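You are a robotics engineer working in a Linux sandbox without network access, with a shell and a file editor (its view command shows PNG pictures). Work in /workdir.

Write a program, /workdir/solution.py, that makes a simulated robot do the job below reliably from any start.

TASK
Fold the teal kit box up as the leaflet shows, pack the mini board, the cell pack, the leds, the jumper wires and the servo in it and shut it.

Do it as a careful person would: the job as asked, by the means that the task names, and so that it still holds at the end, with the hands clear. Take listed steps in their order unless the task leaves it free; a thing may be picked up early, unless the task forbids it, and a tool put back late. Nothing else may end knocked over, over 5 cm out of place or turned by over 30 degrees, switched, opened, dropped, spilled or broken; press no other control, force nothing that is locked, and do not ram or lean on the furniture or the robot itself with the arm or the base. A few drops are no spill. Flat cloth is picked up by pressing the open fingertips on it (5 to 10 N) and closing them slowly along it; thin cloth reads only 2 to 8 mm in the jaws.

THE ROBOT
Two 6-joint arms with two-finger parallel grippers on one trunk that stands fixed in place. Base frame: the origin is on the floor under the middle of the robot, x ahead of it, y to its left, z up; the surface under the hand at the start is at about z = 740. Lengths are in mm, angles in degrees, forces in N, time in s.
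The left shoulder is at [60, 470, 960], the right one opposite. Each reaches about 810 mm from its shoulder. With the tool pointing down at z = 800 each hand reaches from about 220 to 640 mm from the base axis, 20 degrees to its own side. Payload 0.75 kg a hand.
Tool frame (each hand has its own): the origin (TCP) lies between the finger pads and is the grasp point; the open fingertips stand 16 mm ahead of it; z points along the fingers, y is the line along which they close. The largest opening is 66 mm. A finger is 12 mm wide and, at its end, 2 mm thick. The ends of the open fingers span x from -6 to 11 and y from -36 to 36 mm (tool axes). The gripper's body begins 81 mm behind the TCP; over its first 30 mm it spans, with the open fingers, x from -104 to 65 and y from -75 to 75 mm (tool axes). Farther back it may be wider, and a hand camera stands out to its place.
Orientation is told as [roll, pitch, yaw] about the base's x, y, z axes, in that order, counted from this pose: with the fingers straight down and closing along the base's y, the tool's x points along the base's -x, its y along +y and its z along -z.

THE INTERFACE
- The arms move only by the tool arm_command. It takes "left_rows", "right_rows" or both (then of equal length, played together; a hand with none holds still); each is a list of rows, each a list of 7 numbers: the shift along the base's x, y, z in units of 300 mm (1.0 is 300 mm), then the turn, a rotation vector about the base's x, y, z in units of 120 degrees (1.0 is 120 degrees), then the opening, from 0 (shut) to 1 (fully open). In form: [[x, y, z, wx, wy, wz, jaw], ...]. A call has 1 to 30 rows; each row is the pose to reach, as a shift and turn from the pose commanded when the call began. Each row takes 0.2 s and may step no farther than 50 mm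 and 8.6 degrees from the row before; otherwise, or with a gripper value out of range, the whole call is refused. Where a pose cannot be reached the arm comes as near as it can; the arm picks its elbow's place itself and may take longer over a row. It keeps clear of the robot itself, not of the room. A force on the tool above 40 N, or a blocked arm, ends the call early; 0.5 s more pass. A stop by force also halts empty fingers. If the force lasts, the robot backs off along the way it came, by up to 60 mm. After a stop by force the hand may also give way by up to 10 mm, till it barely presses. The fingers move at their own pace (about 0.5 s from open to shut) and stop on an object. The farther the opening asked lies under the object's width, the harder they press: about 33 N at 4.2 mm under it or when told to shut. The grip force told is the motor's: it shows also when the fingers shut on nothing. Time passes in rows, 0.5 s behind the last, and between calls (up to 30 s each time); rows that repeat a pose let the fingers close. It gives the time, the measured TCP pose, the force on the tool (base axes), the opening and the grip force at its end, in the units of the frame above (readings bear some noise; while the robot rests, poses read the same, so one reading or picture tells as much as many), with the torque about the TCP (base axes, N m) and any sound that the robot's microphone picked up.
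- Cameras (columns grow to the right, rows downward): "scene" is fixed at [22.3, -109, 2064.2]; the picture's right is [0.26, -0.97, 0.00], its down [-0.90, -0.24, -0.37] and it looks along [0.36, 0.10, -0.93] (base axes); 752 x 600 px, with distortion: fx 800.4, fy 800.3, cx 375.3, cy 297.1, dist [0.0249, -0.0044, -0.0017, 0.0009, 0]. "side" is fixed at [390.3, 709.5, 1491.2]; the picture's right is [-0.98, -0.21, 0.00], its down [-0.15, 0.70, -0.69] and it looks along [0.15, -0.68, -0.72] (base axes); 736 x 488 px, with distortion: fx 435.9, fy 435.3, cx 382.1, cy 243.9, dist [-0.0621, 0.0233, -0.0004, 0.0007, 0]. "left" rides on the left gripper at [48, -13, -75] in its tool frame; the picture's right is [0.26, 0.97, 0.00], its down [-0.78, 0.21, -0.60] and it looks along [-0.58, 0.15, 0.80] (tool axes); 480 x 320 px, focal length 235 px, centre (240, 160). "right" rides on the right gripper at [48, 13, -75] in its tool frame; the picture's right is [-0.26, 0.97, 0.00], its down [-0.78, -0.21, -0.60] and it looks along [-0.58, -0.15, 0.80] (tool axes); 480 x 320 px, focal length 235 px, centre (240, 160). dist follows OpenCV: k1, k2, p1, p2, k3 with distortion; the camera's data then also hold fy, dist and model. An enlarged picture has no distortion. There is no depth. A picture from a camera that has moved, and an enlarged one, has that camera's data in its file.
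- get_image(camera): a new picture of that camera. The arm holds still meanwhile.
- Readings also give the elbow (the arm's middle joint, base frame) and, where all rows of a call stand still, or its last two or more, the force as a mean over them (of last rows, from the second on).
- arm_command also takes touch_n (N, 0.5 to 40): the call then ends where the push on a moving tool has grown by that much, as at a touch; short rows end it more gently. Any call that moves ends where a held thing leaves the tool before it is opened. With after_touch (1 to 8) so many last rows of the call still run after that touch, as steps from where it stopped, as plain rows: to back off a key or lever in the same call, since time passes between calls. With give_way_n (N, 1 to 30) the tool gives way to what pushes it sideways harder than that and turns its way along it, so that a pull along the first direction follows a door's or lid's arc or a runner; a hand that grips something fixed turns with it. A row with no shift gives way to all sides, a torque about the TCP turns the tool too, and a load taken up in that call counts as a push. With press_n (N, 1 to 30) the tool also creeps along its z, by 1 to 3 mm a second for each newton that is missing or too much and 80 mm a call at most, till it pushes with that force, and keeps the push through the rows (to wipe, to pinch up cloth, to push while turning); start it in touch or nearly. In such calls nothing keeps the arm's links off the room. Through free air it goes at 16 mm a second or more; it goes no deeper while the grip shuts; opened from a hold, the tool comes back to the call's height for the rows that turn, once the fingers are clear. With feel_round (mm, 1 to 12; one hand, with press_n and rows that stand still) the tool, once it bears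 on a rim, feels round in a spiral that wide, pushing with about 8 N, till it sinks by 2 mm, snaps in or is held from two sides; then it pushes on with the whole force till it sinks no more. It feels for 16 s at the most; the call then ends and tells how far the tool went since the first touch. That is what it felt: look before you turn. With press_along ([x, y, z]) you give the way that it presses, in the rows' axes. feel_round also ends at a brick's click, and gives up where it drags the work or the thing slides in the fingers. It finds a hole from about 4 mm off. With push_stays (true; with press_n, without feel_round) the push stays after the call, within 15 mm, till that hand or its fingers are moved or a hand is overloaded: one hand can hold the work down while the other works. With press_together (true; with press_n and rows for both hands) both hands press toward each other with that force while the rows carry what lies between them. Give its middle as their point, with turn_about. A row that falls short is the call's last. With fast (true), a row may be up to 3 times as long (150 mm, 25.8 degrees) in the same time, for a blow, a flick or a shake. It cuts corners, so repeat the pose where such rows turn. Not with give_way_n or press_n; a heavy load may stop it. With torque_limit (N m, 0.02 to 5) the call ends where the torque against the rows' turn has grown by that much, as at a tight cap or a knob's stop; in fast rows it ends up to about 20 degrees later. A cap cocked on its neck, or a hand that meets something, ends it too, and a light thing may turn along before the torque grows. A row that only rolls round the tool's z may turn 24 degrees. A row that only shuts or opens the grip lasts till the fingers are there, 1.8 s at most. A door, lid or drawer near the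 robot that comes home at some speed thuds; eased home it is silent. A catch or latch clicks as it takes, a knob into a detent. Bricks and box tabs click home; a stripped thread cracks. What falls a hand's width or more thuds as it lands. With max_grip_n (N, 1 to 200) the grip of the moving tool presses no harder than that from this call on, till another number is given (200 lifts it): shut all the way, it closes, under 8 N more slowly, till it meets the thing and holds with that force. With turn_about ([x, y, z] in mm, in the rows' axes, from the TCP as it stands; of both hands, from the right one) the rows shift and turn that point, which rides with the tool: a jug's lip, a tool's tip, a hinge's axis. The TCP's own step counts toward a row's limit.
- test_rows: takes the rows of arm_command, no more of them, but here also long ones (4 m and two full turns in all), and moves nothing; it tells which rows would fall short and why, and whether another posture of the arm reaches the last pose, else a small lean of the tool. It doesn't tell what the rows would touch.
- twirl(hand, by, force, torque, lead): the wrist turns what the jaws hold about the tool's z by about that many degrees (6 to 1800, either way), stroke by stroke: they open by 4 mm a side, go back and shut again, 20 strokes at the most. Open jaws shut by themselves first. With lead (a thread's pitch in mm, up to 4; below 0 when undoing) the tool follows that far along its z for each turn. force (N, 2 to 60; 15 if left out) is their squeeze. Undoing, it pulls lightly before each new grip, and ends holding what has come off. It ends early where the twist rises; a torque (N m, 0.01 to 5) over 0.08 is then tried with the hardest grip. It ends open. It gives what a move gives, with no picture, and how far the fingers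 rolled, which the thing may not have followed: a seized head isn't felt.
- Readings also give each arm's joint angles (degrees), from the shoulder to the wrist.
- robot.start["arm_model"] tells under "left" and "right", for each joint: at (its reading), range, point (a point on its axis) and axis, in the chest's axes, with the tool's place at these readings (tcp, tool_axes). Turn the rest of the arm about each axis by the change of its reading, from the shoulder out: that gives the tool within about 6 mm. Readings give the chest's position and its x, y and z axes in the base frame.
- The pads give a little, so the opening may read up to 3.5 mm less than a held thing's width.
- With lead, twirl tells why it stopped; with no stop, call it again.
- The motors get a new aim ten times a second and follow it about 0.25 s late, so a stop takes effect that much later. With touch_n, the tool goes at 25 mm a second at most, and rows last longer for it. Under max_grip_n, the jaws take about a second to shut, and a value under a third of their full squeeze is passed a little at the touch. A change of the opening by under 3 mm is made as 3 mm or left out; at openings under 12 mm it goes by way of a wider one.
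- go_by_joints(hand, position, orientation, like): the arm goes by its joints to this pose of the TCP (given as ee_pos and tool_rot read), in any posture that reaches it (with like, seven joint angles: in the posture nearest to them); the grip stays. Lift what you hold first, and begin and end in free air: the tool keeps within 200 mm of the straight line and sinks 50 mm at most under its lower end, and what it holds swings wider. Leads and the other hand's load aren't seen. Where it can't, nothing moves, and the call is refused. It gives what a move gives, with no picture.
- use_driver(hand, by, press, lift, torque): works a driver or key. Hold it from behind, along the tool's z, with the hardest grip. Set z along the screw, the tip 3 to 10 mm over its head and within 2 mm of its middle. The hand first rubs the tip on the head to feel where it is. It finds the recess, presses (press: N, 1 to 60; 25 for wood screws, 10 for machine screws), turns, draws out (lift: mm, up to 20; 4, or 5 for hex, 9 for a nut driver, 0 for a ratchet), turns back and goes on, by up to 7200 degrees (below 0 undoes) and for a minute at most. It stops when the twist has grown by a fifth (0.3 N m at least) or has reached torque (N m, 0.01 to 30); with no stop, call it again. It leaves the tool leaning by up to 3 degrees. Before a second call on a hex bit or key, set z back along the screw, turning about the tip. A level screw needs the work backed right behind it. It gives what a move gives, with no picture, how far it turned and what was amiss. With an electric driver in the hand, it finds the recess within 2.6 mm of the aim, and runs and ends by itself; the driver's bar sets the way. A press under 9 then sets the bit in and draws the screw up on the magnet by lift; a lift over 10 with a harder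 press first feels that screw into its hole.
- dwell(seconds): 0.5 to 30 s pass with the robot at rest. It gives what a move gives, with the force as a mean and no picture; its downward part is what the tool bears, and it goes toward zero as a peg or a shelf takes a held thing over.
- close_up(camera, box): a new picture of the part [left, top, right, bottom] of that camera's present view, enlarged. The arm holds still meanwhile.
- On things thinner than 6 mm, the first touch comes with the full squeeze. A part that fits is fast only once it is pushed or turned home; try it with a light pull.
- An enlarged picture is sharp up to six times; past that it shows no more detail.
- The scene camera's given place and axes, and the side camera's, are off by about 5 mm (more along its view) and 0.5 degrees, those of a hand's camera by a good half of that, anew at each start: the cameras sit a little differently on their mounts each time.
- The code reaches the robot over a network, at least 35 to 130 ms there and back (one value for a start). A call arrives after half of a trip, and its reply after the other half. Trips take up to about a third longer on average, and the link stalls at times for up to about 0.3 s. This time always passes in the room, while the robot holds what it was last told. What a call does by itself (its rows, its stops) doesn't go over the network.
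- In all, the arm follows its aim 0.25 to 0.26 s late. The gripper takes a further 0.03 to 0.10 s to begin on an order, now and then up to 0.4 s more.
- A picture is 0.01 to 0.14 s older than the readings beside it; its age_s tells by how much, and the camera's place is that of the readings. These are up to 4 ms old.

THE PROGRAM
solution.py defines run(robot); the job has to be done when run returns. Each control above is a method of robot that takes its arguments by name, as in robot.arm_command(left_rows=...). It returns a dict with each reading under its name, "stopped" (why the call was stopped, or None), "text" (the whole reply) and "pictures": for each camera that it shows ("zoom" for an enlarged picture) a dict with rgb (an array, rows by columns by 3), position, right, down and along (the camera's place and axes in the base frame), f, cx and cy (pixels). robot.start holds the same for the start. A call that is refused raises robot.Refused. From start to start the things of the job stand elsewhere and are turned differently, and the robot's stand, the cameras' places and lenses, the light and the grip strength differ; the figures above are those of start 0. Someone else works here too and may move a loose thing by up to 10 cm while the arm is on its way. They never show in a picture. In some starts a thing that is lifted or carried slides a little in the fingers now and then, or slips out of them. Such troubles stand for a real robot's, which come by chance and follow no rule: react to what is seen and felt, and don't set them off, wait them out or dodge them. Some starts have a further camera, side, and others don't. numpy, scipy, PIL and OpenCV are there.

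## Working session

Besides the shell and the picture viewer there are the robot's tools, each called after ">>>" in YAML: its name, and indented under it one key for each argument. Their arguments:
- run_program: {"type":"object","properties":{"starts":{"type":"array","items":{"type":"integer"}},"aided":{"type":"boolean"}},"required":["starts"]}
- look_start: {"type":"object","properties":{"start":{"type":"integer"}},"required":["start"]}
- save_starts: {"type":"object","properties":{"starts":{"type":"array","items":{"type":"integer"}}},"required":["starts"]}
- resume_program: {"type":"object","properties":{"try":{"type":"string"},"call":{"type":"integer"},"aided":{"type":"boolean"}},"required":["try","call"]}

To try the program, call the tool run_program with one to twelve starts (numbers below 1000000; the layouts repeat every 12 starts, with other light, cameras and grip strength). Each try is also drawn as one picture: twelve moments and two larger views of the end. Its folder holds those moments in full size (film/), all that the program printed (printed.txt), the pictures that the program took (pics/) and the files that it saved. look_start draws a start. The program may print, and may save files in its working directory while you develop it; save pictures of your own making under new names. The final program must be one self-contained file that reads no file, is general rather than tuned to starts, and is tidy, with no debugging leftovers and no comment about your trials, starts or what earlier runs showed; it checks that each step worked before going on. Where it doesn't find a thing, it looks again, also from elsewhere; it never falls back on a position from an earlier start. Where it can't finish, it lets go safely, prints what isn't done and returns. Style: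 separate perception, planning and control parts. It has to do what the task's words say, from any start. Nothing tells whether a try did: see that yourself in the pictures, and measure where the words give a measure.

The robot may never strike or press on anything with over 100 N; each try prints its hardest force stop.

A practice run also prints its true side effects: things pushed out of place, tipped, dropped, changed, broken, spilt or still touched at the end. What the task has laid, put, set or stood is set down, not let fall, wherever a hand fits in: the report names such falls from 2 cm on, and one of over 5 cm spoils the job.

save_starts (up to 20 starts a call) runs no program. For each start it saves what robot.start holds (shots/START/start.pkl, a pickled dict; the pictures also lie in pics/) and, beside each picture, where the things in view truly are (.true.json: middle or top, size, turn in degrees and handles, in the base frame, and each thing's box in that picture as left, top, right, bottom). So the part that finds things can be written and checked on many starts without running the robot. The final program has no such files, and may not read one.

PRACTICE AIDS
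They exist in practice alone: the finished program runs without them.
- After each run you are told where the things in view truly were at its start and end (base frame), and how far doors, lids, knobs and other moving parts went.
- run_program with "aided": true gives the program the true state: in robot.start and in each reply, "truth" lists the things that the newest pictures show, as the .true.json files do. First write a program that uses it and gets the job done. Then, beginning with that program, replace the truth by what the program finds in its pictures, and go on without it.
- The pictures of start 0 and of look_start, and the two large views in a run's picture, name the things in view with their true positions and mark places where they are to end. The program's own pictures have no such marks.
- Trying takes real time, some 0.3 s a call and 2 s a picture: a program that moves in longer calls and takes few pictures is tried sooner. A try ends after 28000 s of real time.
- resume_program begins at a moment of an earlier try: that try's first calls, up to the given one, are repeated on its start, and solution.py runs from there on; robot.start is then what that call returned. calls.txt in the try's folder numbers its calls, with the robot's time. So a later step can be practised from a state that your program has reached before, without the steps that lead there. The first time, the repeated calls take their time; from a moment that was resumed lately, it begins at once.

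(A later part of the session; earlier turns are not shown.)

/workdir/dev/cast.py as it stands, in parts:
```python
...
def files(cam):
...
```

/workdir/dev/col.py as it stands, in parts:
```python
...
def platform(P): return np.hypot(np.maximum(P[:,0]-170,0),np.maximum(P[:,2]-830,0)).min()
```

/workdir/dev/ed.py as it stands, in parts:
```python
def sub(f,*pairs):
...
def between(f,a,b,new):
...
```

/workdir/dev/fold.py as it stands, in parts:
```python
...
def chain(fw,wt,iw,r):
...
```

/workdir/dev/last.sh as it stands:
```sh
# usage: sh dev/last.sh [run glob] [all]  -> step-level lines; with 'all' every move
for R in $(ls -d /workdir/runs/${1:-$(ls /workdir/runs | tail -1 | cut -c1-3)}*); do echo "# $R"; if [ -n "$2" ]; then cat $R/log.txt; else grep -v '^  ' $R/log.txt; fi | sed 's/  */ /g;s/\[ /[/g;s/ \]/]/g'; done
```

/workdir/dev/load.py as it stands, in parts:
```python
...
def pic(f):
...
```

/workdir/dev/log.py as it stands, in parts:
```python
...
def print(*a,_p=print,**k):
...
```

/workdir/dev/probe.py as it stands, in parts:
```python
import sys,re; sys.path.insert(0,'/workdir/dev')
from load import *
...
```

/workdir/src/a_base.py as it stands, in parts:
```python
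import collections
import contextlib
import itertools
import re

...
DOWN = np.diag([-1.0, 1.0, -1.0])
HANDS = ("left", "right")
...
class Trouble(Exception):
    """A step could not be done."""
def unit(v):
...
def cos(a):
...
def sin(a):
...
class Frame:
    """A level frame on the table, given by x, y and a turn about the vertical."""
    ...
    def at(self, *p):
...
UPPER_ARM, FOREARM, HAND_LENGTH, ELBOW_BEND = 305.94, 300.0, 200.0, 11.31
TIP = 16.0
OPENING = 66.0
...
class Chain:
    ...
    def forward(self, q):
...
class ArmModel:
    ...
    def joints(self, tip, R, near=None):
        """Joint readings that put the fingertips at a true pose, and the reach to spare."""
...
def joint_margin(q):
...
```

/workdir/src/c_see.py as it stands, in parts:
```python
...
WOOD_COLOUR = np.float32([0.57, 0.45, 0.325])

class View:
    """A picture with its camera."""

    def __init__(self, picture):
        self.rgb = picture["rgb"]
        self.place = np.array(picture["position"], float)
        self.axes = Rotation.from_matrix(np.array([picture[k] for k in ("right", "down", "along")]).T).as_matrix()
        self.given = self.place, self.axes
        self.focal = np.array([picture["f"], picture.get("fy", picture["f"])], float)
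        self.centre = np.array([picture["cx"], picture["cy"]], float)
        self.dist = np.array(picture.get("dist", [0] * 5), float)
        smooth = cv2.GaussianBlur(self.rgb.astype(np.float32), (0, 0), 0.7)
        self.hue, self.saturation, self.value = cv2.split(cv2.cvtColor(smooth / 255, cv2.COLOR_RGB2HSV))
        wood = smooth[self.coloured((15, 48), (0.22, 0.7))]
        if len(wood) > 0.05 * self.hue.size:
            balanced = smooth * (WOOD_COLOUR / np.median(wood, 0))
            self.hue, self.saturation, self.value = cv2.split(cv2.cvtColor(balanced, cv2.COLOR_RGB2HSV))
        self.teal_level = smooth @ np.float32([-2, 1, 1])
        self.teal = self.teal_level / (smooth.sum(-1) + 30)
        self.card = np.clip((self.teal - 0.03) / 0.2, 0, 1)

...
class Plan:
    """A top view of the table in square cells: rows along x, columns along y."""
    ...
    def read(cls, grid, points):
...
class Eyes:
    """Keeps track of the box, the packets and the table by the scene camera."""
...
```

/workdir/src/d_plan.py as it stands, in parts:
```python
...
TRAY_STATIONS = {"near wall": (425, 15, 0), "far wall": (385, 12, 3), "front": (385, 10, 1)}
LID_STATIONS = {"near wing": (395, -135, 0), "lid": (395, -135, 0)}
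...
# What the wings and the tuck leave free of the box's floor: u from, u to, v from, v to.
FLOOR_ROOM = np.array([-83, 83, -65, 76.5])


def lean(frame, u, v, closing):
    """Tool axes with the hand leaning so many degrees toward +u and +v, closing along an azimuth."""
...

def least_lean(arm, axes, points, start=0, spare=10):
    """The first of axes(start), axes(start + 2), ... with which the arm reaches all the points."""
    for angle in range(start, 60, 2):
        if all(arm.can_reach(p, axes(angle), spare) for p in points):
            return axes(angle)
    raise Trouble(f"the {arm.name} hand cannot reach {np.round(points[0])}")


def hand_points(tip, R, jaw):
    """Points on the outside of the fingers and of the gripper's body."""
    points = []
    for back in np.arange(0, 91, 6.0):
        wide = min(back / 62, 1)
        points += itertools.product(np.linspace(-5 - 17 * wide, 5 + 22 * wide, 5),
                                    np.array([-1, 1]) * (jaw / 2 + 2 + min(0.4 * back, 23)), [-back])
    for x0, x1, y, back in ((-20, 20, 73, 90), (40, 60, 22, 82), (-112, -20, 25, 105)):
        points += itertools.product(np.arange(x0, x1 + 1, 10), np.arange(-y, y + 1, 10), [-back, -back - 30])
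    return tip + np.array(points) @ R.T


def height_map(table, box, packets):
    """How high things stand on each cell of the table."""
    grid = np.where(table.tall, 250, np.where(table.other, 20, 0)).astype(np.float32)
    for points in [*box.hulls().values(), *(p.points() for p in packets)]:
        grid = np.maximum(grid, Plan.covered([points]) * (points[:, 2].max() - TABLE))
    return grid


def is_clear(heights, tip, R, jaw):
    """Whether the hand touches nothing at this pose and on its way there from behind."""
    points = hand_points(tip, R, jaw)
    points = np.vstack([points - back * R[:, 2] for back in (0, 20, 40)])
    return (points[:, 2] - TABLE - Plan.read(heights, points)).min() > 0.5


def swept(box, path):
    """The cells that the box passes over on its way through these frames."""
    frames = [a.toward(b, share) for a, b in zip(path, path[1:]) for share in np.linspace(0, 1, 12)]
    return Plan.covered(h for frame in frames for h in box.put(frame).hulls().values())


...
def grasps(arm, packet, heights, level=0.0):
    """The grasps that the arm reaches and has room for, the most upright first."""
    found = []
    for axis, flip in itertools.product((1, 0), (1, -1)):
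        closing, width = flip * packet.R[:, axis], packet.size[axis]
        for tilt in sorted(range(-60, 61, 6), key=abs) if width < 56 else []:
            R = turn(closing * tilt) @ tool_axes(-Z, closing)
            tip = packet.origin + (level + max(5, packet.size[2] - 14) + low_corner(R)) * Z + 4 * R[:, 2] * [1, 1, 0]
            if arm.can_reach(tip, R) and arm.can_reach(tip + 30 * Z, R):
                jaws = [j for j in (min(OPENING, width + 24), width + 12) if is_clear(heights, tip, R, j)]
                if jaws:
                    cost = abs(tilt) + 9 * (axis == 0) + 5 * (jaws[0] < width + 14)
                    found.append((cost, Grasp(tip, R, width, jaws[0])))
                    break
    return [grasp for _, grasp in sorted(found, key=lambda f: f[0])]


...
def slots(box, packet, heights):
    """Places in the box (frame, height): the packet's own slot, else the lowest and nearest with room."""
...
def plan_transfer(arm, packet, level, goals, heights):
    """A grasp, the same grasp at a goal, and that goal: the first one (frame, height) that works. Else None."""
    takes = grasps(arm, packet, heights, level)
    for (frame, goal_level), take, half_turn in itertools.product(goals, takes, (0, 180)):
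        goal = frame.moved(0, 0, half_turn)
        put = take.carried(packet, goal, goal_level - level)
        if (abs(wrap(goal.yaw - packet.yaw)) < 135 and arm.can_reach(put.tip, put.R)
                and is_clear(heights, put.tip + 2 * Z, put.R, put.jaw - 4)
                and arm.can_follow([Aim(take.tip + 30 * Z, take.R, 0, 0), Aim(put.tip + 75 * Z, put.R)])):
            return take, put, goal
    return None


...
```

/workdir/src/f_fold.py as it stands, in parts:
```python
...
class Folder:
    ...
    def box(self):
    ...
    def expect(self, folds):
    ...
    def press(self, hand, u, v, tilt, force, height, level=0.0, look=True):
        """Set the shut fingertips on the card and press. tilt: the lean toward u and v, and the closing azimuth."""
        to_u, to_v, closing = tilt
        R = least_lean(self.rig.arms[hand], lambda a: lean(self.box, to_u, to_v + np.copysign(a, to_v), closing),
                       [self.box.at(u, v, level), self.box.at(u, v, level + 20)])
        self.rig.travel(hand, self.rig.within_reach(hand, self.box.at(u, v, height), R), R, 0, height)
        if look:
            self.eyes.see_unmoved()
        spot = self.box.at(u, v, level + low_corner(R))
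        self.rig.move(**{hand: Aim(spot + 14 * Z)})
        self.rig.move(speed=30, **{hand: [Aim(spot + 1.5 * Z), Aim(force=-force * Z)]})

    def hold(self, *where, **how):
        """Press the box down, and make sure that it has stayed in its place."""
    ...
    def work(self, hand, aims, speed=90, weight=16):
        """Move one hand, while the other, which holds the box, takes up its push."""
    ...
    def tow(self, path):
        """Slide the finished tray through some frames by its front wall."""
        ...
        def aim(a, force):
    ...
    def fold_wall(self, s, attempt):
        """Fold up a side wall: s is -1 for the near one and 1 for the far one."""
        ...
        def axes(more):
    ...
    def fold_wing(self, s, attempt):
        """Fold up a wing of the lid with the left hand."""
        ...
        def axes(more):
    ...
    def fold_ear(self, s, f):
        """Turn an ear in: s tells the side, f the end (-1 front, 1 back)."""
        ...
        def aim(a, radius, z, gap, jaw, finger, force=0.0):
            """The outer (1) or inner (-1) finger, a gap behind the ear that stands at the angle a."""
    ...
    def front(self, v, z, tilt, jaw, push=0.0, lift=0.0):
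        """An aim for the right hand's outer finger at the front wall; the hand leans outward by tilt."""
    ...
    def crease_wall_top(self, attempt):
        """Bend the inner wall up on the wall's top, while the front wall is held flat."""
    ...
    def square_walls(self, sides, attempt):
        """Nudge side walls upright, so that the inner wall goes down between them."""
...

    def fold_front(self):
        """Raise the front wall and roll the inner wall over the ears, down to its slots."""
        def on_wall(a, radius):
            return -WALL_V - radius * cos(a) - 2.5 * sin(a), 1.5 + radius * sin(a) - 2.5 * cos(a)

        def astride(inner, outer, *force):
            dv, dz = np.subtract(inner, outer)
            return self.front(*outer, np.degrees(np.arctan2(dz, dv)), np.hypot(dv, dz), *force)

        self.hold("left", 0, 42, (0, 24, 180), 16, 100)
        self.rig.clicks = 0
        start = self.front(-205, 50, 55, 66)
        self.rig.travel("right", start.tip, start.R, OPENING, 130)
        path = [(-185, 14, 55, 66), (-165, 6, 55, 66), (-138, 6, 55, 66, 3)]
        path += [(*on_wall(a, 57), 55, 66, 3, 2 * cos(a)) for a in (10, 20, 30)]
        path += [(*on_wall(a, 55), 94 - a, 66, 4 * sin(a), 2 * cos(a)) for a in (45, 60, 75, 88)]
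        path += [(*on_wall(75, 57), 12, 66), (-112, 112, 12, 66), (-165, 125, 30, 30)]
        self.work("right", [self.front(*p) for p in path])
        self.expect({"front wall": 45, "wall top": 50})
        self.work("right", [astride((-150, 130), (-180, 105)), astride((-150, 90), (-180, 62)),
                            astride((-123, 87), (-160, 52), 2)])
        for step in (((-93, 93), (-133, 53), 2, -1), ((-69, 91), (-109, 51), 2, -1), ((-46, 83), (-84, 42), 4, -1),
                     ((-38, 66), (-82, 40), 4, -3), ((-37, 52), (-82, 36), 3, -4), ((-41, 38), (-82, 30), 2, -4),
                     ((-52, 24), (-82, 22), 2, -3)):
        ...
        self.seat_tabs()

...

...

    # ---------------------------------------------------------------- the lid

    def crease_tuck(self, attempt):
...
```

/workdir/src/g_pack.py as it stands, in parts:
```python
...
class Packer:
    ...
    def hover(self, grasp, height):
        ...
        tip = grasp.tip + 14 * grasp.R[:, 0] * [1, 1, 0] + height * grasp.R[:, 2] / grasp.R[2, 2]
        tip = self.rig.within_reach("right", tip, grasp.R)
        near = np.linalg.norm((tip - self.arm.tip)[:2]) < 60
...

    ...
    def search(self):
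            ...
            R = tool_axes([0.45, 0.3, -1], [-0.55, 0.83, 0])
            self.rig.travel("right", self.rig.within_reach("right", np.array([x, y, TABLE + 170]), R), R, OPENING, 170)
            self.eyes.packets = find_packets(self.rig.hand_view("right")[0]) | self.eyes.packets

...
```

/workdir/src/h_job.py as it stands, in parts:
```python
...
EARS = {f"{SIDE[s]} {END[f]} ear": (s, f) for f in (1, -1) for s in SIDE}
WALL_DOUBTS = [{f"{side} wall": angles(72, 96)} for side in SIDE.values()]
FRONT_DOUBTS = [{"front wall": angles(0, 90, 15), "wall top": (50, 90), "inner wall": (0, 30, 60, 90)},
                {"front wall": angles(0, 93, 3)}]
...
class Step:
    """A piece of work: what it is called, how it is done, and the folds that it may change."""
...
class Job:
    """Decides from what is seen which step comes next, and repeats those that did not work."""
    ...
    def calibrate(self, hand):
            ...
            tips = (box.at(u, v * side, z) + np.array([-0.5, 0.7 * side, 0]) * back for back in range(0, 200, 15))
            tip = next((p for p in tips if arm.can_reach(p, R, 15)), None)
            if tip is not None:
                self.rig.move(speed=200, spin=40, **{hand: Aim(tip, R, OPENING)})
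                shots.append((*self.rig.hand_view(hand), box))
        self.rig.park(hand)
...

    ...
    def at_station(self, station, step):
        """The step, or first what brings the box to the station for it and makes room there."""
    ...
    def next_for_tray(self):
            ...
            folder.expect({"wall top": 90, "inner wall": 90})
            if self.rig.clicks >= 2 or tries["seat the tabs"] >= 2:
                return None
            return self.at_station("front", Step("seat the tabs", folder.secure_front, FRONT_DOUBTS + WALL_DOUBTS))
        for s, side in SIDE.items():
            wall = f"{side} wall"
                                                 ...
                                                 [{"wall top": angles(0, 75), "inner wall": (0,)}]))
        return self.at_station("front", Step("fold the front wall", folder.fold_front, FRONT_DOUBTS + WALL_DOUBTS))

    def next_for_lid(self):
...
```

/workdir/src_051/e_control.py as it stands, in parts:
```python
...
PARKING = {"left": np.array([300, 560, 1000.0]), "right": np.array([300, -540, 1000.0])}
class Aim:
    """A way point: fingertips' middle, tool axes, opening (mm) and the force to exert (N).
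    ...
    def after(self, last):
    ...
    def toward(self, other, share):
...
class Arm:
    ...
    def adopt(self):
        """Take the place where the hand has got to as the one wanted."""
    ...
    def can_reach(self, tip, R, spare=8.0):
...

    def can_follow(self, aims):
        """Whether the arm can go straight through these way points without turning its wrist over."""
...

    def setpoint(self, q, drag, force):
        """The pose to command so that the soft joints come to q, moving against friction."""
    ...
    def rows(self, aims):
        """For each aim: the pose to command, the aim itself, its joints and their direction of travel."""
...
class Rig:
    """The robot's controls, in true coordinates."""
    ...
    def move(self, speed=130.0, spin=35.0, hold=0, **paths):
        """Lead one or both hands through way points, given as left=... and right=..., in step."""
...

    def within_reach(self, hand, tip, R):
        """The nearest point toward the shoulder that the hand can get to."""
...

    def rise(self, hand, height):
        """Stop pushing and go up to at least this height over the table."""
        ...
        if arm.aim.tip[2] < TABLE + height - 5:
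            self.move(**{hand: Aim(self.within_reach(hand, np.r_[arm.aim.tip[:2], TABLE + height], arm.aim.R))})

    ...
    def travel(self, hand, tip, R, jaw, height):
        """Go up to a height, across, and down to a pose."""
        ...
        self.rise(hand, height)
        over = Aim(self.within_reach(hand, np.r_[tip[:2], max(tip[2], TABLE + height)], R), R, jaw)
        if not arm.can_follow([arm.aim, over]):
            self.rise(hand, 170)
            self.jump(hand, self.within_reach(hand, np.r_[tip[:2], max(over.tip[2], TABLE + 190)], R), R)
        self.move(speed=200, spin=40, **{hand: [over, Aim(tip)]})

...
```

```bash
cd /workdir; sh dev/last.sh 056_start161 all | awk '/== 377/{p=1} p' | cut -c1-190 | sed -n 7,50p
```

```text
 383 fold_front:299 R -4,-187,74 e -4,-1,-3 F -3,-1,2 | 
 384 fold_front:304 R 0,-154,130 e 0,-2,-3 F 5,3,-1 | FW=52 
 385 fold_front:306 R -2,-138,69 e -2,4,-1 F -4,-2,2 | 
 386 fold_front:311 R -3,-110,71 e -3,3,-2 F -5,-2,3 | 
 387 fold_front:311 R -1,-87,76 e -1,2,5 F -8,-9,12 | FW=67 
 388 fold_front:311 R 2,-63,83 e 0,0,0 F 1,-2,3 | box(393,21,0 y5 t0) nfe=103 FW=91 WT=50 IW=52 ffe=106 STOP:stopped in row 2 (right hand): the force on the tool passed 
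!! fold the front wall: stopped in row 2 (right hand): the force on the tool passed its limit at 40 N (the readings are from after the stop); the commanded pose is now the measured one
 389 let_go:108 R 2,-63,81 e 1,-0,-2 F -3,-3,2 | nfe=90 FW=88 ffe=89 
 390 let_go:110 R 2,-117,124 e -0,-2,-4 F 5,3,-2 | FW=52 
 391 let_go:110 L 1,74,65 e 1,1,-2 F 5,-5,-2 | 
 392 take:99 L -0,75,166 e -0,2,-4 F -1,1,-3 | 
 394 take:99 R 2,-117,166 e -0,-2,-4 F -0,1,-4 | 
396 look [387.1 31.5] 4.7 q0.91 err [0.3 0.2 -0.4] NW=87 FAR=89 FW=53 WT=49 IW=59(52)
== 398 move the box for the front (sim 601 real 378)
 399 press:25 L -1,199,97 e -1,-1,-3 F -2,4,1 | 
 400 look [387. 31.5] 4.7 q0.91 err [0.2 0.2 -0.4] IW=59(52)
 401 press:29 L -1,200,14 e -1,0,-0 F 1,-0,2 | 
 402 press:30 L -1,200,4 e -1,0,1 F -2,4,22 | 
 403 press:25 R -2,1,100 e -2,1,-0 F -6,-5,0 | 
 404 look [387.4 30.6] 4.6 q0.89 err [0.7 0.2 -0.4] IW=59(52)
 405 press:29 R -4,2,15 e -4,2,-1 F 0,1,2 | 
 406 press:30 R -4,1,4 e -4,1,1 F -5,-7,17 | 
 407 look [387.4 30.5] 4.6 q0.90 err [0.7 0.2 -0.4] IW=59(52)
 408 drag:76 L -2,195,4 e 0,0,0 F -3,10,15 R -13,-7,5 e 3,-2,1 F 8,5,7 | box(388,14,0 y3 t0) 
 409 drag:81 L -1,195,3 e 0,-0,-0 F -3,9,16 R -14,-7,5 e 7,-5,1 F 8,3,8 | 
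 410 drag:81 L -1,195,4 e 1,-0,0 F 1,4,14 R -14,-7,5 e 10,-8,1 F 8,1,8 | 
 411 look [381.7 23.5] 2.8 q0.91 err [-0. 0.1 -0.2] IW=59(52)
 412 drag:76 L -2,202,3 e -1,-0,-0 F 1,-7,10 R -12,-1,5 e 3,-1,0 F 7,1,9 | FW=50 
 413 drag:81 L -2,203,4 e -1,-0,-0 F -4,-3,13 R -14,0,5 e 3,-2,0 F 8,1,7 | box(386,14,0 y3 t0) 
 414 look [380.4 24.4] 2.5 q0.91 err [0.6 -0. -0.6] IW=59(52)
 415 drag:76 L -2,202,3 e -1,0,-1 F -9,6,12 R -15,-1,5 e 2,-0,-0 F 9,4,6 | 
 416 drag:81 L -2,201,3 e -2,-0,-0 F -10,7,14 R -17,-3,5 e 3,-2,-1 F 9,4,6 | 
 417 look [379.6 23.7] 2.1 q0.90 err [0.8 0.3 0.1] IW=59(52)
 418 drag:86 L -2,204,92 e 0,3,-2 F -1,1,-4 R -17,-3,91 e -0,-1,-3 F 0,0,-4 | 
 419 take:99 L -2,204,167 e 0,2,-3 F -1,-0,-4 | 
 421 take:99 R -17,-2,166 e -0,-0,-4 F -0,-0,-3 | 
 423 look [379.5 23.8] 2.0 q0.91 err [0.7 0.5 -0.] IW=59(52)
== 425 fold the front wall (sim 634 real 399)
 426 press:25 L -1,42,98 e -1,-0,-2 F -5,5,1 | 
 427 look [379.5 23.8] 2.1 q0.89 err [0.7 0.4 0.] IW=59(52)
 428 press:29 L -1,42,15 e -1,0,-1 F 1,-1,1 | 
 429 press:30 L -1,42,3 e -1,0,-0 F -2,5,28 | 
 430 look [379.7 23.7] 2.1 q0.92 err [0.9 0.4 0.] IW=59(52)
 431 fold_front:299 R -3,-187,74 e -3,-1,-3 F -3,-1,3 | 
```

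```bash
cd /workdir; cp -r src src_056; cat dev/ed.py; cat > /tmp/e.py <<'E'
import sys; sys.path.insert(0,'/workdir/dev')
from ed import *
between('src/c_see.py','        smooth = cv2.GaussianBlur(self.rgb','        self.card = np.clip(','''        smooth = white_balanced(cv2.GaussianBlur(self.rgb.astype(np.float32), (0, 0), 0.7))
        self.hue, self.saturation, self.value = cv2.split(cv2.cvtColor(smooth / 255, cv2.COLOR_RGB2HSV))
        self.teal_level = 2 * (smooth[..., 1:].min(-1) - smooth[..., 0])
        self.teal = self.teal_level / (smooth.sum(-1) + 30)
''')
sub('src/c_see.py',('''class View:
''','''def white_balanced(rgb):
    """The picture with its colours scaled so that the table's wood looks as it does in plain light."""
    red, green, blue = cv2.split(np.log(rgb + 1))
    wood = (np.abs(green - blue - 0.37) < 0.24) & (np.abs(red - green - 0.2) < 0.3) & (rgb[..., 1] > 25)
    return rgb * (255 * WOOD_COLOUR / np.median(rgb[wood], 0)) if wood.mean() > 0.05 else rgb


class View:
'''))
E
python3 /tmp/e.py; sed -n 1,36p src/c_see.py
```

```text
def sub(f,*pairs):
    f='/workdir/'+f;s=open(f).read()
    for a,b in pairs:
        assert s.count(a)==1,(f,a,s.count(a))
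        s=s.replace(a,b)
    open(f,'w').write(s)
def between(f,a,b,new):
    f='/workdir/'+f;s=open(f).read();i=s.index(a);j=s.index(b,i) if b else len(s)
    open(f,'w').write(s[:i]+new+s[j:])

# ======================================================================== perception

WOOD_COLOUR = np.float32([0.57, 0.45, 0.325])


def white_balanced(rgb):
    """The picture with its colours scaled so that the table's wood looks as it does in plain light."""
    red, green, blue = cv2.split(np.log(rgb + 1))
    wood = (np.abs(green - blue - 0.37) < 0.24) & (np.abs(red - green - 0.2) < 0.3) & (rgb[..., 1] > 25)
    return rgb * (255 * WOOD_COLOUR / np.median(rgb[wood], 0)) if wood.mean() > 0.05 else rgb


class View:
    """A picture with its camera."""

    def __init__(self, picture):
        self.rgb = picture["rgb"]
        self.place = np.array(picture["position"], float)
        self.axes = Rotation.from_matrix(np.array([picture[k] for k in ("right", "down", "along")]).T).as_matrix()
        self.given = self.place, self.axes
        self.focal = np.array([picture["f"], picture.get("fy", picture["f"])], float)
        self.centre = np.array([picture["cx"], picture["cy"]], float)
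        self.dist = np.array(picture.get("dist", [0] * 5), float)
        smooth = white_balanced(cv2.GaussianBlur(self.rgb.astype(np.float32), (0, 0), 0.7))
        self.hue, self.saturation, self.value = cv2.split(cv2.cvtColor(smooth / 255, cv2.COLOR_RGB2HSV))
        self.teal_level = 2 * (smooth[..., 1:].min(-1) - smooth[..., 0])
        self.teal = self.teal_level / (smooth.sum(-1) + 30)
        self.card = np.clip((self.teal - 0.03) / 0.2, 0, 1)

    def correct(self, pivot, errors):
        """Tilt the camera about a point (two angles) and lift it."""
        R = turn([errors[0], errors[1], 0])
        self.place = pivot + R @ (self.given[0] - pivot) + errors[2] * Z
        self.axes = R @ self.given[1]
```

```bash
cd /workdir; cat > /tmp/t.py <<'E'
import sys; sys.path.insert(0,'/workdir/dev')
from load import *
O={}
for f in sorted(glob.glob('/workdir/src_056/[a-c]*.py')): exec(compile(open(f).read(),f,'exec'),O)
N=globals();piv=np.array([400,0,TABLE])
for r in sorted(glob.glob('/workdir/runs/056_start*')):
    o=r[-3:]
    for G in (O,N):
        v=G['View'](pic(r+'/pics/003_scene.png'));b=G['search_box'](v,[G['Box'](400,0,0)],range(-180,180,6));b=G['search_box'](v,[b],range(-4,5))
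        z=G['View'](pic(r+'/pics/004_zoom.png')) if o[:3]!='166' else v
        b,q,e=G['fit_box'](z,b,{},(12,6,3,2),piv)
        o+=f' | {b.origin[:2]} {b.yaw:.1f} q{q:.2f} {e} n{len(G["find_packets"](v))}'
    print(o)
E
python3 /tmp/t.py
```

```text
156 | [435.5  74.2] 8.5 q0.84 [-0.3 -0.2 -4.6] n5 | [435.6  74.2] 8.5 q0.83 [-0.3 -0.2 -4.7] n5
157 | [384.3  62.9] 0.5 q0.95 [ 0.  -0.1 -8.8] n5 | [384.6  63.1] 0.5 q0.91 [ 0.1 -0.2 -7.8] n5
158 | [345.1  40.2] -26.5 q0.88 [-0.1 -0.1 -3.6] n5 | [345.3  40.3] -26.5 q0.88 [-0.1 -0.1 -2.8] n5
159 | [410.1 -17. ] 14.8 q0.88 [ 0.4 -0.2  1. ] n5 | [410. -17.] 14.8 q0.87 [ 0.4 -0.2  0.9] n5
160 | [433.1 112.4] 13.0 q0.92 [-0.2 -0.7  8.3] n5 | [433.  112.3] 13.0 q0.92 [-0.2 -0.7  8. ] n5
161 | [478.8  64.4] -9.0 q0.93 [-0.8 -0.4 -0.1] n5 | [479.   64.5] -9.0 q0.93 [-0.8 -0.4  0.2] n5
162 | [448.9  59.8] -6.3 q0.94 [-0.1 -0.3 -2.3] n5 | [449.   59.9] -6.3 q0.91 [-0.1 -0.3 -1.8] n5
163 | [413.5  70.6] -16.6 q0.94 [ 0.3 -0.1 -0. ] n5 | [413.7  70.7] -16.6 q0.89 [ 0.3 -0.1  0.6] n5
164 | [408.2 105.9] -5.3 q0.90 [ 0.  -0.   6.5] n5 | [407.9 105.7] -5.3 q0.91 [0.  0.  5.3] n5
166 | [ 655.2 -521. ] 87.4 q0.08 [ 0.1  0.  -3.5] n5 | [418.3 106.7] -18.2 q0.90 [-0.3 -0.3  5.9] n5
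167 | [470.9 147.3] -18.5 q0.90 [-0.2 -0.1 -0.6] n5 | [471.5 147.4] -18.5 q0.90 [-0.2 -0.2  1.6] n5
201 | [386.6  13. ] 20.5 q0.91 [-0.1 -0.2 -4.3] n5 | [386.6  13. ] 20.5 q0.89 [-0.1 -0.2 -4. ] n5
```

```bash
cd /workdir; sed -i 's|self.card = np.clip((self.teal - 0.03) / 0.2, 0, 1)|self.card = np.clip(self.teal / 0.2, 0, 1)|' src/c_see.py; python3 /tmp/t.py; cat > /tmp/t2.py <<'E'
import sys; sys.path.insert(0,'/workdir/dev')
from load import *
from cast import files
ims=[]
for s in (166,167,187,122,164,113):
    v=View(pic(files('scene')[s]));ims.append(cv2.resize((v.card*255).astype(np.uint8),None,fx=.6,fy=.6))
cv2.imwrite('/tmp/a.png',np.vstack([np.hstack(ims[:3]),np.hstack(ims[3:])]))
E
python3 /tmp/t2.py
```

```text
156 | [435.5  74.2] 8.5 q0.84 [-0.3 -0.2 -4.6] n5 | [435.4  74.1] 8.5 q0.82 [-0.3 -0.3 -5.4] n5
157 | [384.3  62.9] 0.5 q0.95 [ 0.  -0.1 -8.8] n5 | [384.4  63. ] 0.5 q0.94 [ 0.1 -0.2 -8.3] n5
158 | [345.1  40.2] -26.5 q0.88 [-0.1 -0.1 -3.6] n5 | [345.1  40.2] -26.5 q0.88 [-0.1 -0.1 -3.6] n5
159 | [410.1 -17. ] 14.8 q0.88 [ 0.4 -0.2  1. ] n5 | [409.8 -17. ] 14.8 q0.88 [ 0.3 -0.2 -0. ] n5
160 | [433.1 112.4] 13.0 q0.92 [-0.2 -0.7  8.3] n5 | [432.9 112.2] 13.0 q0.90 [-0.2 -0.6  7.4] n5
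161 | [478.8  64.4] -9.0 q0.93 [-0.8 -0.4 -0.1] n5 | [478.7  64.3] -9.0 q0.94 [-0.8 -0.4 -0.4] n5
162 | [448.9  59.8] -6.3 q0.94 [-0.1 -0.3 -2.3] n5 | [448.9  59.8] -6.3 q0.95 [-0.1 -0.3 -2.4] n5
163 | [413.5  70.6] -16.6 q0.94 [ 0.3 -0.1 -0. ] n5 | [413.5  70.6] -16.6 q0.93 [ 0.3 -0.   0. ] n5
164 | [408.2 105.9] -5.3 q0.90 [ 0.  -0.   6.5] n5 | [407.8 105.5] -5.2 q0.90 [-0.  -0.   4.7] n5
166 | [ 655.2 -521. ] 87.4 q0.08 [ 0.1  0.  -3.5] n5 | [418.  106.8] -18.2 q0.89 [-0.3 -0.2  4.8] n5
167 | [470.9 147.3] -18.5 q0.90 [-0.2 -0.1 -0.6] n5 | [471.4 147.4] -18.5 q0.91 [-0.2 -0.2  1. ] n5
201 | [386.6  13. ] 20.5 q0.91 [-0.1 -0.2 -4.3] n5 | [386.7  13. ] 20.5 q0.84 [-0.1 -0.2 -4.3] n5
```

View /tmp/a.png

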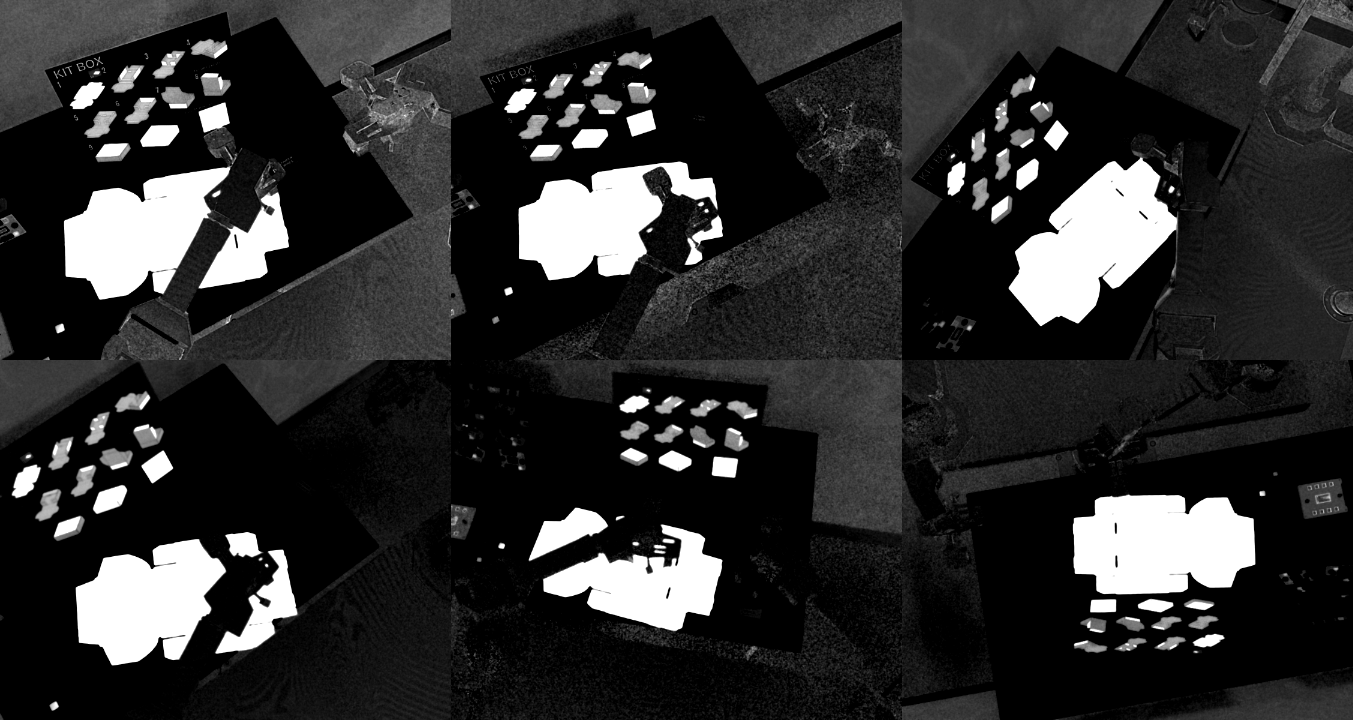

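```bash
cd /workdir; cat > /tmp/e.py <<'E'
import sys; sys.path.insert(0,'/workdir/dev')
from ed import *
sub('src/a_base.py',('import contextlib\n','import contextlib\nimport functools\n'))
between('src/d_plan.py','def least_lean(','def height_map(','''def least_lean(arm, axes, points, start=0, spare=10):
    """The first of axes(start), axes(start + 2), ... with which the arm reaches all the points."""
    for angle in range(start, 60, 2):
        if all(arm.can_reach(p, axes(angle), spare) for p in points):
            return axes(angle)
    raise Trouble(f"the {arm.name} hand cannot reach {np.round(points[0])}")


def pressing_axes(arm, box, tilt, spot, height):
    """Tool axes with which to come down on a spot: as tilt gives them, or leaning and rolled a little more."""
    to_u, to_v, closing = tilt
    for more, roll in itertools.product(range(0, 40, 2), (0, 10, -10, 20, -20)):
        R = lean(box, to_u, to_v + np.copysign(more, to_v), closing + roll)
        way = [Aim(spot + z * Z, R, 0, 0) for z in (height, 20, -10)]
        if all(arm.can_reach(aim.tip, R, 10) for aim in way[1:]) and arm.can_follow(way[1:]) and arm.can_follow(
                [Aim(arm.nearest(way[0].tip, R), R, 0, 0), way[1]]):
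            return R
    raise Trouble(f"the {arm.name} hand cannot reach {np.round(spot)}")


@functools.cache
def hand_shape(jaw):
    """Points on the outside of the fingers and of the gripper's body, in tool axes from the fingertips."""
    points = []
    for back in np.arange(0, 91, 6.0):
        wide = min(back / 62, 1)
        points += itertools.product(np.linspace(-5 - 17 * wide, 5 + 22 * wide, 5),
                                    np.array([-1, 1]) * (jaw / 2 + 2 + min(0.4 * back, 23)), [-back])
    for x0, x1, y, back in ((-20, 20, 73, 90), (40, 60, 22, 82), (-112, -20, 25, 105)):
        points += itertools.product(np.arange(x0, x1 + 1, 10), np.arange(-y, y + 1, 10), [-back, -back - 30])
    return np.array(points)


def can_work_at(arm, tip, R, spare=8.0):
    """Whether the arm reaches a pose at which its hand is also clear of the robot's own platform."""
    if not arm.can_reach(tip, R, spare):
        return False
    p, R = arm.model.chain.forward(arm.model.joints(tip, R)[0])
    x, _, z = (p + TIP * R[:, 2] + hand_shape(OPENING) @ R.T).T
    return ((x > PLATFORM_FRONT) | (z > PLATFORM_TOP)).all()


''')
sub('src/d_plan.py',
('    points = hand_points(tip, R, jaw)\n','    points = tip + hand_shape(jaw) @ R.T\n'),
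('FLOOR_ROOM = np.array([-83, 83, -65, 76.5])\n','FLOOR_ROOM = np.array([-83, 83, -65, 76.5])\n# The platform that carries the arms, with the room that the robot keeps from it.\nPLATFORM_FRONT, PLATFORM_TOP = 203.0, 878.0\n'),
('if arm.can_reach(tip, R) and arm.can_reach(tip + 30 * Z, R):','if can_work_at(arm, tip, R) and can_work_at(arm, tip + 30 * Z, R):'),
('< 135 and arm.can_reach(put.tip, put.R)','< 135 and can_work_at(arm, put.tip, put.R)'))
between('src/e_control.py','    def within_reach(','    def rise(','')
sub('src/e_control.py',('''    def can_follow(self''','''    def nearest(self, tip, R):
        """The nearest point toward the shoulder that the hand can get to."""
        for _ in range(30):
            if self.model.joints(tip, R)[1] > 8:
                break
            tip = tip + 8 * unit((self.model.chain.shoulder - tip + HAND_LENGTH * R[:, 2]) * [1, 1, 0])
        return tip

    def can_follow(self'''),
('Aim(self.within_reach(hand, np.r_[arm.aim.tip[:2]','Aim(arm.nearest(np.r_[arm.aim.tip[:2]'),
('Aim(self.within_reach(hand, np.r_[tip[:2]','Aim(arm.nearest(np.r_[tip[:2]'),
('self.jump(hand, self.within_reach(hand, np.r_','self.jump(hand, arm.nearest(np.r_'))
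sub('src/g_pack.py',('self.rig.within_reach("right", tip, grasp.R)','self.arm.nearest(tip, grasp.R)'),
('self.rig.within_reach("right", np.array(','self.arm.nearest(np.array('))
between('src/f_fold.py','        to_u, to_v, closing = tilt','        if look:','''        arm = self.rig.arms[hand]
        R = pressing_axes(arm, self.box, tilt, self.box.at(u, v, level), height - level)
        self.rig.travel(hand, arm.nearest(self.box.at(u, v, height), R), R, 0, height)
''')
between('src/f_fold.py','    def fold_front(self):','    # ---------------------------------------------------------------- the lid','''    def fold_front(self, attempt):
        """Raise the front wall, roll the inner wall over the ears, and press its tabs into their slots."""
        def on_wall(a, radius):
            return -WALL_V - radius * cos(a) - 2.5 * sin(a), 1.5 + radius * sin(a) - 2.5 * cos(a)

        def astride(inner, outer, *force):
            dv, dz = np.subtract(inner, outer)
            return self.front(*outer, np.degrees(np.arctan2(dz, dv)), np.hypot(dv, dz), *force)

        self.hold("left", 0, 42, (0, 24, 180), 16, 100)
        start = self.front(-205, 50, 55, 66)
        self.rig.travel("right", start.tip, start.R, OPENING, 130)
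        if self.box["front wall"] < 80:
            self.rig.clicks = 0
        if self.box["wall top"] + self.box["inner wall"] < 75:
            path = [(-185, 14, 55, 66), (-165, 6, 55, 66), (-138, 6, 55, 66, 3)]
            path += [(*on_wall(a, 57), 55, 66, 3, 2 * cos(a)) for a in (10, 20, 30)]
            path += [(*on_wall(a, 55), 94 - a, 66, 4 * sin(a), 2 * cos(a)) for a in (45, 60, 75, 88)]
            path += [(*on_wall(75, 57), 12, 66), (-112, 112, 12, 66), (-165, 125, 30, 30)]
            self.work("right", [self.front(*p) for p in path])
            self.expect({"front wall": 45, "wall top": 50})
            self.work("right", [astride((-150, 130), (-180, 105)), astride((-150, 90), (-180, 62)),
                                astride((-123, 87), (-160, 52), 2)])
            for step in (((-93, 93), (-133, 53), 2, -1), ((-69, 91), (-109, 51), 2, -1)):
                self.work("right", [astride(*step)])
        else:       # the inner wall is bent over already, so only the front wall is there to push on
            self.work("right", [self.front(-160, 18, 60, 66)]
                      + [self.front(*on_wall(a, 40), 58, 66, 3 * sin(a), 2 * cos(a)) for a in (25, 45, 60, 75)])
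        for step in (((-46, 83), (-84, 42), 4, -1), ((-38, 66), (-82, 40), 4, -3), ((-37, 52), (-82, 36), 3, -4),
                     ((-41, 38), (-82, 30), 2, -4), ((-52, 24), (-82, 22), 2, -3)):
            self.work("right", [astride(*step)])
        self.expect({"front wall": 90, "wall top": 90, "inner wall": 90})
        home = any(self.pinch_inner_wall(roll) for roll in (8, 8, 10, 12, 14))
        self.work("right", [self.front(-88, 22, 0, 24), self.front(-88, 85, 0, 24)])
        if not home:
            raise Trouble("the inner wall does not get to its slots")
        for u in (0, -45, 45):
            if self.rig.clicks < 2:
                self.press_wall_top(u, 16 + 3 * min(attempt, 2))

    def pinch_inner_wall(self, roll):
        """Pinch the inner wall against the front wall, rolling the hand to lift its tabs; whether it lies close."""
        for pinch in ([(-80, 21, 3 - roll, 26, 4)] * 2, [(-79, 21, 3 - roll, 12, 4), (-79, 21, 3 - roll, 7, 4)],
                      [(-79, 21, 0, 7, 6)], [(-79, 21, roll - 3, 7, 8)], [(-79, 21, roll, 7, 8)],
                      [(-81, 22, 3, 5, 4), (-81, 22, -2, 5, 4)], [(-86, 22, 0, 22), (-86, 19, 0, 22)],
                      [(-81, 19, 0, 6)] * 3):
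            self.work("right", [self.front(*p) for p in pinch])
        return self.rig.right.width < 10.5

    def press_wall_top(self, u, force):
        """Press the wall's top level, with the fingertips' ends across it."""
        over, top = self.box.at(u, -78, 85), self.box.at(u, -78, WALL_TOP)
        self.rig.move(speed=60, hold=2, right=[Aim(over, lean(self.box, -12, 0, 0), 0), Aim(top + 2 * Z),
                                               Aim(top, force=-force * Z)])
        self.rig.move(right=[Aim(force=0), Aim(over)])

''')
sub('src/h_job.py',
('''            if self.rig.clicks >= 2 or tries["seat the tabs"] >= 2:
                return None
            return self.at_station("front", Step("seat the tabs", folder.secure_front, FRONT_DOUBTS + WALL_DOUBTS))
''','''            n = tries["seat the tabs"]
            step = Step("seat the tabs", lambda: folder.fold_front(n + 1), FRONT_DOUBTS + WALL_DOUBTS)
            return None if self.rig.clicks >= 2 or n >= 2 else self.at_station("front", step)
'''),
('''        return self.at_station("front", Step("fold the front wall", folder.fold_front, FRONT_DOUBTS + WALL_DOUBTS))
''','''        n = tries["fold the front wall"]
        step = Step("fold the front wall", lambda: folder.fold_front(n), FRONT_DOUBTS + WALL_DOUBTS)
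        return self.at_station("front", step)
'''),
('''            tip = next((p for p in tips if arm.can_reach(p, R, 15)), None)
            if tip is not None:
                self.rig.move(speed=200, spin=40, **{hand: Aim(tip, R, OPENING)})
''','''            tip = next((p for p in tips if can_work_at(arm, p, R, 15)), None)
            if tip is not None:
                with contextlib.suppress(Trouble):      # a picture from short of the pose serves as well
                    self.rig.move(speed=200, spin=40, **{hand: Aim(tip, R, OPENING)})
'''))
E
python3 /tmp/e.py; cat > dev/dry.py <<'E'
"""kinematic dry run of all steps round their stations: python3 dev/dry.py N_random [names]"""
import glob,pickle,sys,collections
for _f in sorted(glob.glob('/workdir/src/[a-y]*.py')): exec(compile(open(_f).read(),_f,'exec'))
class Fake:
    class Refused(Exception): pass
    start=pickle.load(open('/workdir/shots/1/start.pkl','rb'))
def send(s,rows):
    for h,p in rows.items():
        a=s.arms[h]
        for r in p:
            if np.abs(r[2]-a.q).max()>30: s.warn.add('jump')
            s.spare=min(s.spare,a.model.joints(r[1].tip,r[1].R,r[2])[1]);a.q=r[2];s.margin=min(s.margin,joint_margin(r[2]))
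            (t,R)=r[0];x,_,z=(t+TIP*R[:,2]+hand_shape(round(r[1].jaw/11)*11)@R.T).T;s.plat=min(s.plat,np.r_[x[z<865],999].min())
        a.told,a.aim,a.wanted,a.drag=p[-1];a.width=a.aim.jaw
    return 30
def jump(s,h,tip,R):
    a=s.arms[h];a.q,sp=a.model.joints(tip,R);assert sp>0;a.told=a.model.chain.forward(a.q);a.aim=Aim(force=0).after(a.aim);a.adopt()
Rig._send=send;Rig.jump=jump;Eyes.look=lambda s,*d:s.box
job=Job(Fake());f=job.folder;rig=job.rig;rig.warn=set();rig.spare=rig.margin=rig.plat=999
class T: inside=np.full(Plan.SHAPE,50.)
job.eyes.table=T
W={'near wall':85,'far wall':85};E={e:88 for e in EARS}
steps=[('near wall',{},'NW',lambda:f.fold_wall(-1,0)),('far wall',{},'FAR',lambda:f.fold_wall(1,0)),('near wall',W,'NW2',lambda:f.fold_wall(-1,1)),('far wall',W,'FAR2',lambda:f.fold_wall(1,1))]
steps+=[('front',W,e,lambda s=s:f.fold_ear(*s)) for e,s in EARS.items()]
steps+=[('front',W|E,'sq',lambda:f.square_walls([-1,1],0)),('front',W|E,'WT',lambda:f.crease_wall_top(0)),('front',W|E,'front',lambda:f.fold_front(0)),('front',W|E|{'wall top':90},'front2',lambda:f.fold_front(1))]
steps+=[('front',W|E,'tow',lambda:f.tow([Frame(395+off[0],-135+off[1],0)]))]
steps+=[('near wing',{},'nwg',lambda:f.fold_wing(-1,0)),('lid',{},'fwg',lambda:f.fold_wing(1,0)),('lid',{'near wing':70},'nwg2',lambda:f.fold_wing(-1,1)),('lid',{'far wing':70},'fwg2',lambda:f.fold_wing(1,1)),('lid',{},'TK',lambda:f.crease_tuck(0)),('lid',{},'BW',f.fold_back_wall),('lid',{'back wall':28},'shut',f.shut_lid),('lid',{'back wall':40,'lid':30},'shut2',f.shut_lid)]
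ERR=[list(pickle.load(open(k,'rb')).values())[0]['arms'] for k in glob.glob('/workdir/runs/05[26]*/kept.pkl')]
for st,folds,name,act in steps:
    if sys.argv[2:] and name not in sys.argv[2:]: continue
    x,y,yaw=(TRAY_STATIONS|LID_STATIONS)[st];o=[];rng=np.random.default_rng(0);M=[]
    for i in range(int(sys.argv[1])):
        e=ERR[i%len(ERR)]
        for h in HANDS: rig.arms[h].model.errors=e[h][0];jump(rig,h,PARKING[h],DOWN)
        off=np.mean([e[h][0][6:8] for h in HANDS],0);a=rng.uniform(0,360);r=rng.choice([5,10,14])
        dx=r*cos(a)+('near' in st)*rng.choice([0,0,-10,20,38]);dy=r*sin(a)-(st in TRAY_STATIONS)*rng.choice([0,0,20,40,60]);da=rng.choice([-3.5,0,3.5])
        job.eyes.box=Box(x+dx+off[0],y+dy+off[1],yaw+da,folds);rig.warn=set();rig.spare=rig.margin=rig.plat=999
        try: act()
        except Trouble as t:
            import traceback;rig.warn.add(str(t)[4:9]+' '+[f'{x.name}:{x.lineno}' for x in traceback.extract_tb(t.__traceback__) if 'fold.py' in x.filename and x.name!='work'][-1])
        if rig.warn: o.append((round(dx),round(dy),float(da),*rig.warn))
        M.append((rig.spare,rig.margin,rig.plat))
    print(name,'min spare,margin,platform',np.min(M,0).round(),np.median(M,0).round(),len(o),o[:6],flush=True)
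E
time python3 dev/dry.py 40
```

```text
NW min spare,margin,platform [ 25.   6. 186.] [ 58.  12. 246.] 17 [(43, -39, 3.5, 'left  press:23'), (9, -49, 0.0, 'left  press:23'), (43, -42, -3.5, 'left  press:23'), (40, 4, 0.0, 'left  press:23'), (24, -16, 0.0, 'left  press:23'), (30, -61, 0.0, 'left  press:23')]
FAR min spare,margin,platform [ 12.   4. 213.] [ 18.   5. 233.] 9 [(5, -39, 3.5, 'right press:28'), (6, -48, 3.5, 'right press:28'), (10, -61, 0.0, 'right press:24'), (-5, -73, -3.5, 'left  fold_wall:183'), (4, -53, -3.5, 'left  fold_wall:183'), (8, -34, 3.5, 'right press:28')]
NW2 min spare,margin,platform [ 22.   6. 188.] [ 32.   7. 227.] 6 [(43, -42, -3.5, 'left  press:23'), (30, -61, 0.0, 'left  press:23'), (51, -66, -3.5, 'left  press:23'), (41, -64, 3.5, 'left  press:23'), (40, -65, -3.5, 'left  press:23'), (47, -36, -3.5, 'left  press:23')]
FAR2 min spare,margin,platform [ 13.   5. 229.] [ 22.   6. 245.] 5 [(10, -61, 0.0, 'left  fold_wall:183'), (-5, -73, -3.5, 'left  fold_wall:183'), (4, -53, -3.5, 'left  fold_wall:183'), (13, -66, -3.5, 'left  fold_wall:183'), (2, -65, -3.5, 'left  fold_wall:183')]
near back ear min spare,margin,platform [100.  23. 172.] [128.  28. 196.] 0 []
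far back ear min spare,margin,platform [ 20.   7. 286.] [ 53.  16. 303.] 0 []
near front ear min spare,margin,platform [ 75.  19. 185.] [116.  25. 209.] 0 []
far front ear min spare,margin,platform [ 30.  10. 286.] [ 72.  20. 309.] 0 []
sq min spare,margin,platform [ 60.  19. 211.] [ 93.  23. 228.] 0 []
WT min spare,margin,platform [ 33.   6. 282.] [ 59.  12. 306.] 11 [(10, -61, 0.0, 'left  press:23'), (-5, -73, -3.5, 'left  press:23'), (-5, -51, 0.0, 'left  press:23'), (4, -53, -3.5, 'left  press:23'), (-12, -52, -3.5, 'left  press:23'), (-12, -67, 3.5, 'left  press:23')]
front min spare,margin,platform [ 66.  10. 224.] [ 93.  20. 240.] 0 []
front2 min spare,margin,platform [ 66.  10. 222.] [ 93.  20. 238.] 0 []
tow min spare,margin,platform [ 80.  26. 300.] [120.  32. 317.] 0 []
nwg min spare,margin,platform [ 33.   2. 162.] [ 55.   9. 205.] 17 [(43, 1, 3.5, 'right press:23'), (43, -2, -3.5, 'right press:23'), (40, 4, 0.0, 'right press:23'), (24, 1, 3.5, 'right press:23'), (47, 5, 3.5, 'right press:23'), (39, 14, -3.5, 'right press:23')]
fwg min spare,margin,platform [ 13.   5. 199.] [ 18.   6. 230.] 0 []
nwg2 min spare,margin,platform [ 33.   3. 167.] [ 43.   8. 195.] 0 []
fwg2 min spare,margin,platform [ 28.   6. 199.] [ 40.  10. 230.] 0 []
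TK min spare,margin,platform [ 42.   6. 233.] [ 60.  12. 265.] 0 []
BW min spare,margin,platform [ 38.  26. 293.] [ 58.  31. 311.] 0 []
shut min spare,margin,platform [ 23.   9. 290.] [ 42.  14. 310.] 0 []
shut2 min spare,margin,platform [ 23.   9. 290.] [ 42.  14. 311.] 0 []
real	1m1.453s
user	1m1.551s
sys	0m0.060s
```

```bash
cd /workdir; cat > /tmp/e.py <<'E'
import sys; sys.path.insert(0,'/workdir/dev')
from ed import *
between('src/e_control.py','    def can_follow(self','    def setpoint(','''    def follow(self, aims, margin=3):
        """The joints after going straight through these way points; None if the wrist would have to turn over."""
        last, q = aims[0], self.model.joints(aims[0].tip, aims[0].R)[0]
        for aim in aims[1:]:
            aim = aim.after(last)
            for share in np.linspace(0.1, 1, 10):
                step = last.toward(aim, share)
                new, spare = self.model.joints(step.tip, step.R, q)
                if spare < 3 or joint_margin(new) < margin or abs(new[4]) < 8 or np.abs(new - q).max() > 40:
                    return None
                q = new
            last = aim
        return q

    def can_follow(self, aims):
        """Whether the arm can go straight through these way points, and end in its usual posture."""
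        q = self.follow(aims)
        return q is not None and np.abs(q - self.model.joints(aims[-1].tip, aims[-1].R)[0]).max() < 1

''')
between('src/d_plan.py','        way = [Aim(spot + z','            return R','''        way = [Aim(arm.nearest(spot + height * Z, R), R, 0, 0), Aim(spot + 20 * Z), Aim(spot)]
        if arm.can_reach(spot + 20 * Z, R, 10) and arm.follow(way, 6) is not None:
''')
E
python3 /tmp/e.py; python3 dev/dry.py 40 NW FAR NW2 FAR2 WT nwg
```

```text
NW min spare,margin,platform [ 26.   6. 186.] [ 68.  15. 257.] 19 [(43, -39, 3.5, 'left  press:23'), (9, -49, 0.0, 'left  press:23'), (43, -42, -3.5, 'left  press:23'), (40, 4, 0.0, 'left  press:23'), (24, -16, 0.0, 'left  press:23'), (30, -61, 0.0, 'left  press:23')]
FAR min spare,margin,platform [ 12.   2. 213.] [ 19.   5. 237.] 12 [(5, -39, 3.5, 'right press:28'), (6, -48, 3.5, 'right press:28'), (10, -61, 0.0, 'right press:24'), (-5, -73, -3.5, 'left  fold_wall:183'), (4, -53, -3.5, 'left  fold_wall:183'), (-12, -67, 3.5, 'right press:24')]
NW2 min spare,margin,platform [ 23.   6. 188.] [ 36.   7. 227.] 6 [(43, -42, -3.5, 'left  press:23'), (30, -61, 0.0, 'left  press:23'), (51, -66, -3.5, 'left  press:23'), (41, -64, 3.5, 'left  press:23'), (40, -65, -3.5, 'left  press:23'), (47, -36, -3.5, 'left  press:23')]
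FAR2 min spare,margin,platform [ 13.   5. 229.] [ 22.   6. 245.] 5 [(10, -61, 0.0, 'left  fold_wall:183'), (-5, -73, -3.5, 'left  fold_wall:183'), (4, -53, -3.5, 'left  fold_wall:183'), (13, -66, -3.5, 'left  fold_wall:183'), (2, -65, -3.5, 'left  fold_wall:183')]
WT min spare,margin,platform [ 38.   7. 282.] [ 65.  13. 308.] 12 [(5, -42, -3.5, 'left  press:23'), (10, -61, 0.0, 'left  press:23'), (-5, -73, -3.5, 'left  press:23'), (-5, -51, 0.0, 'left  press:23'), (4, -53, -3.5, 'left  press:23'), (-12, -52, -3.5, 'left  press:23')]
nwg min spare,margin,platform [ 35.   2. 162.] [ 55.   9. 205.] 17 [(43, 1, 3.5, 'right press:23'), (43, -2, -3.5, 'right press:23'), (40, 4, 0.0, 'right press:23'), (24, 1, 3.5, 'right press:23'), (47, 5, 3.5, 'right press:23'), (39, 14, -3.5, 'right press:23')]
```

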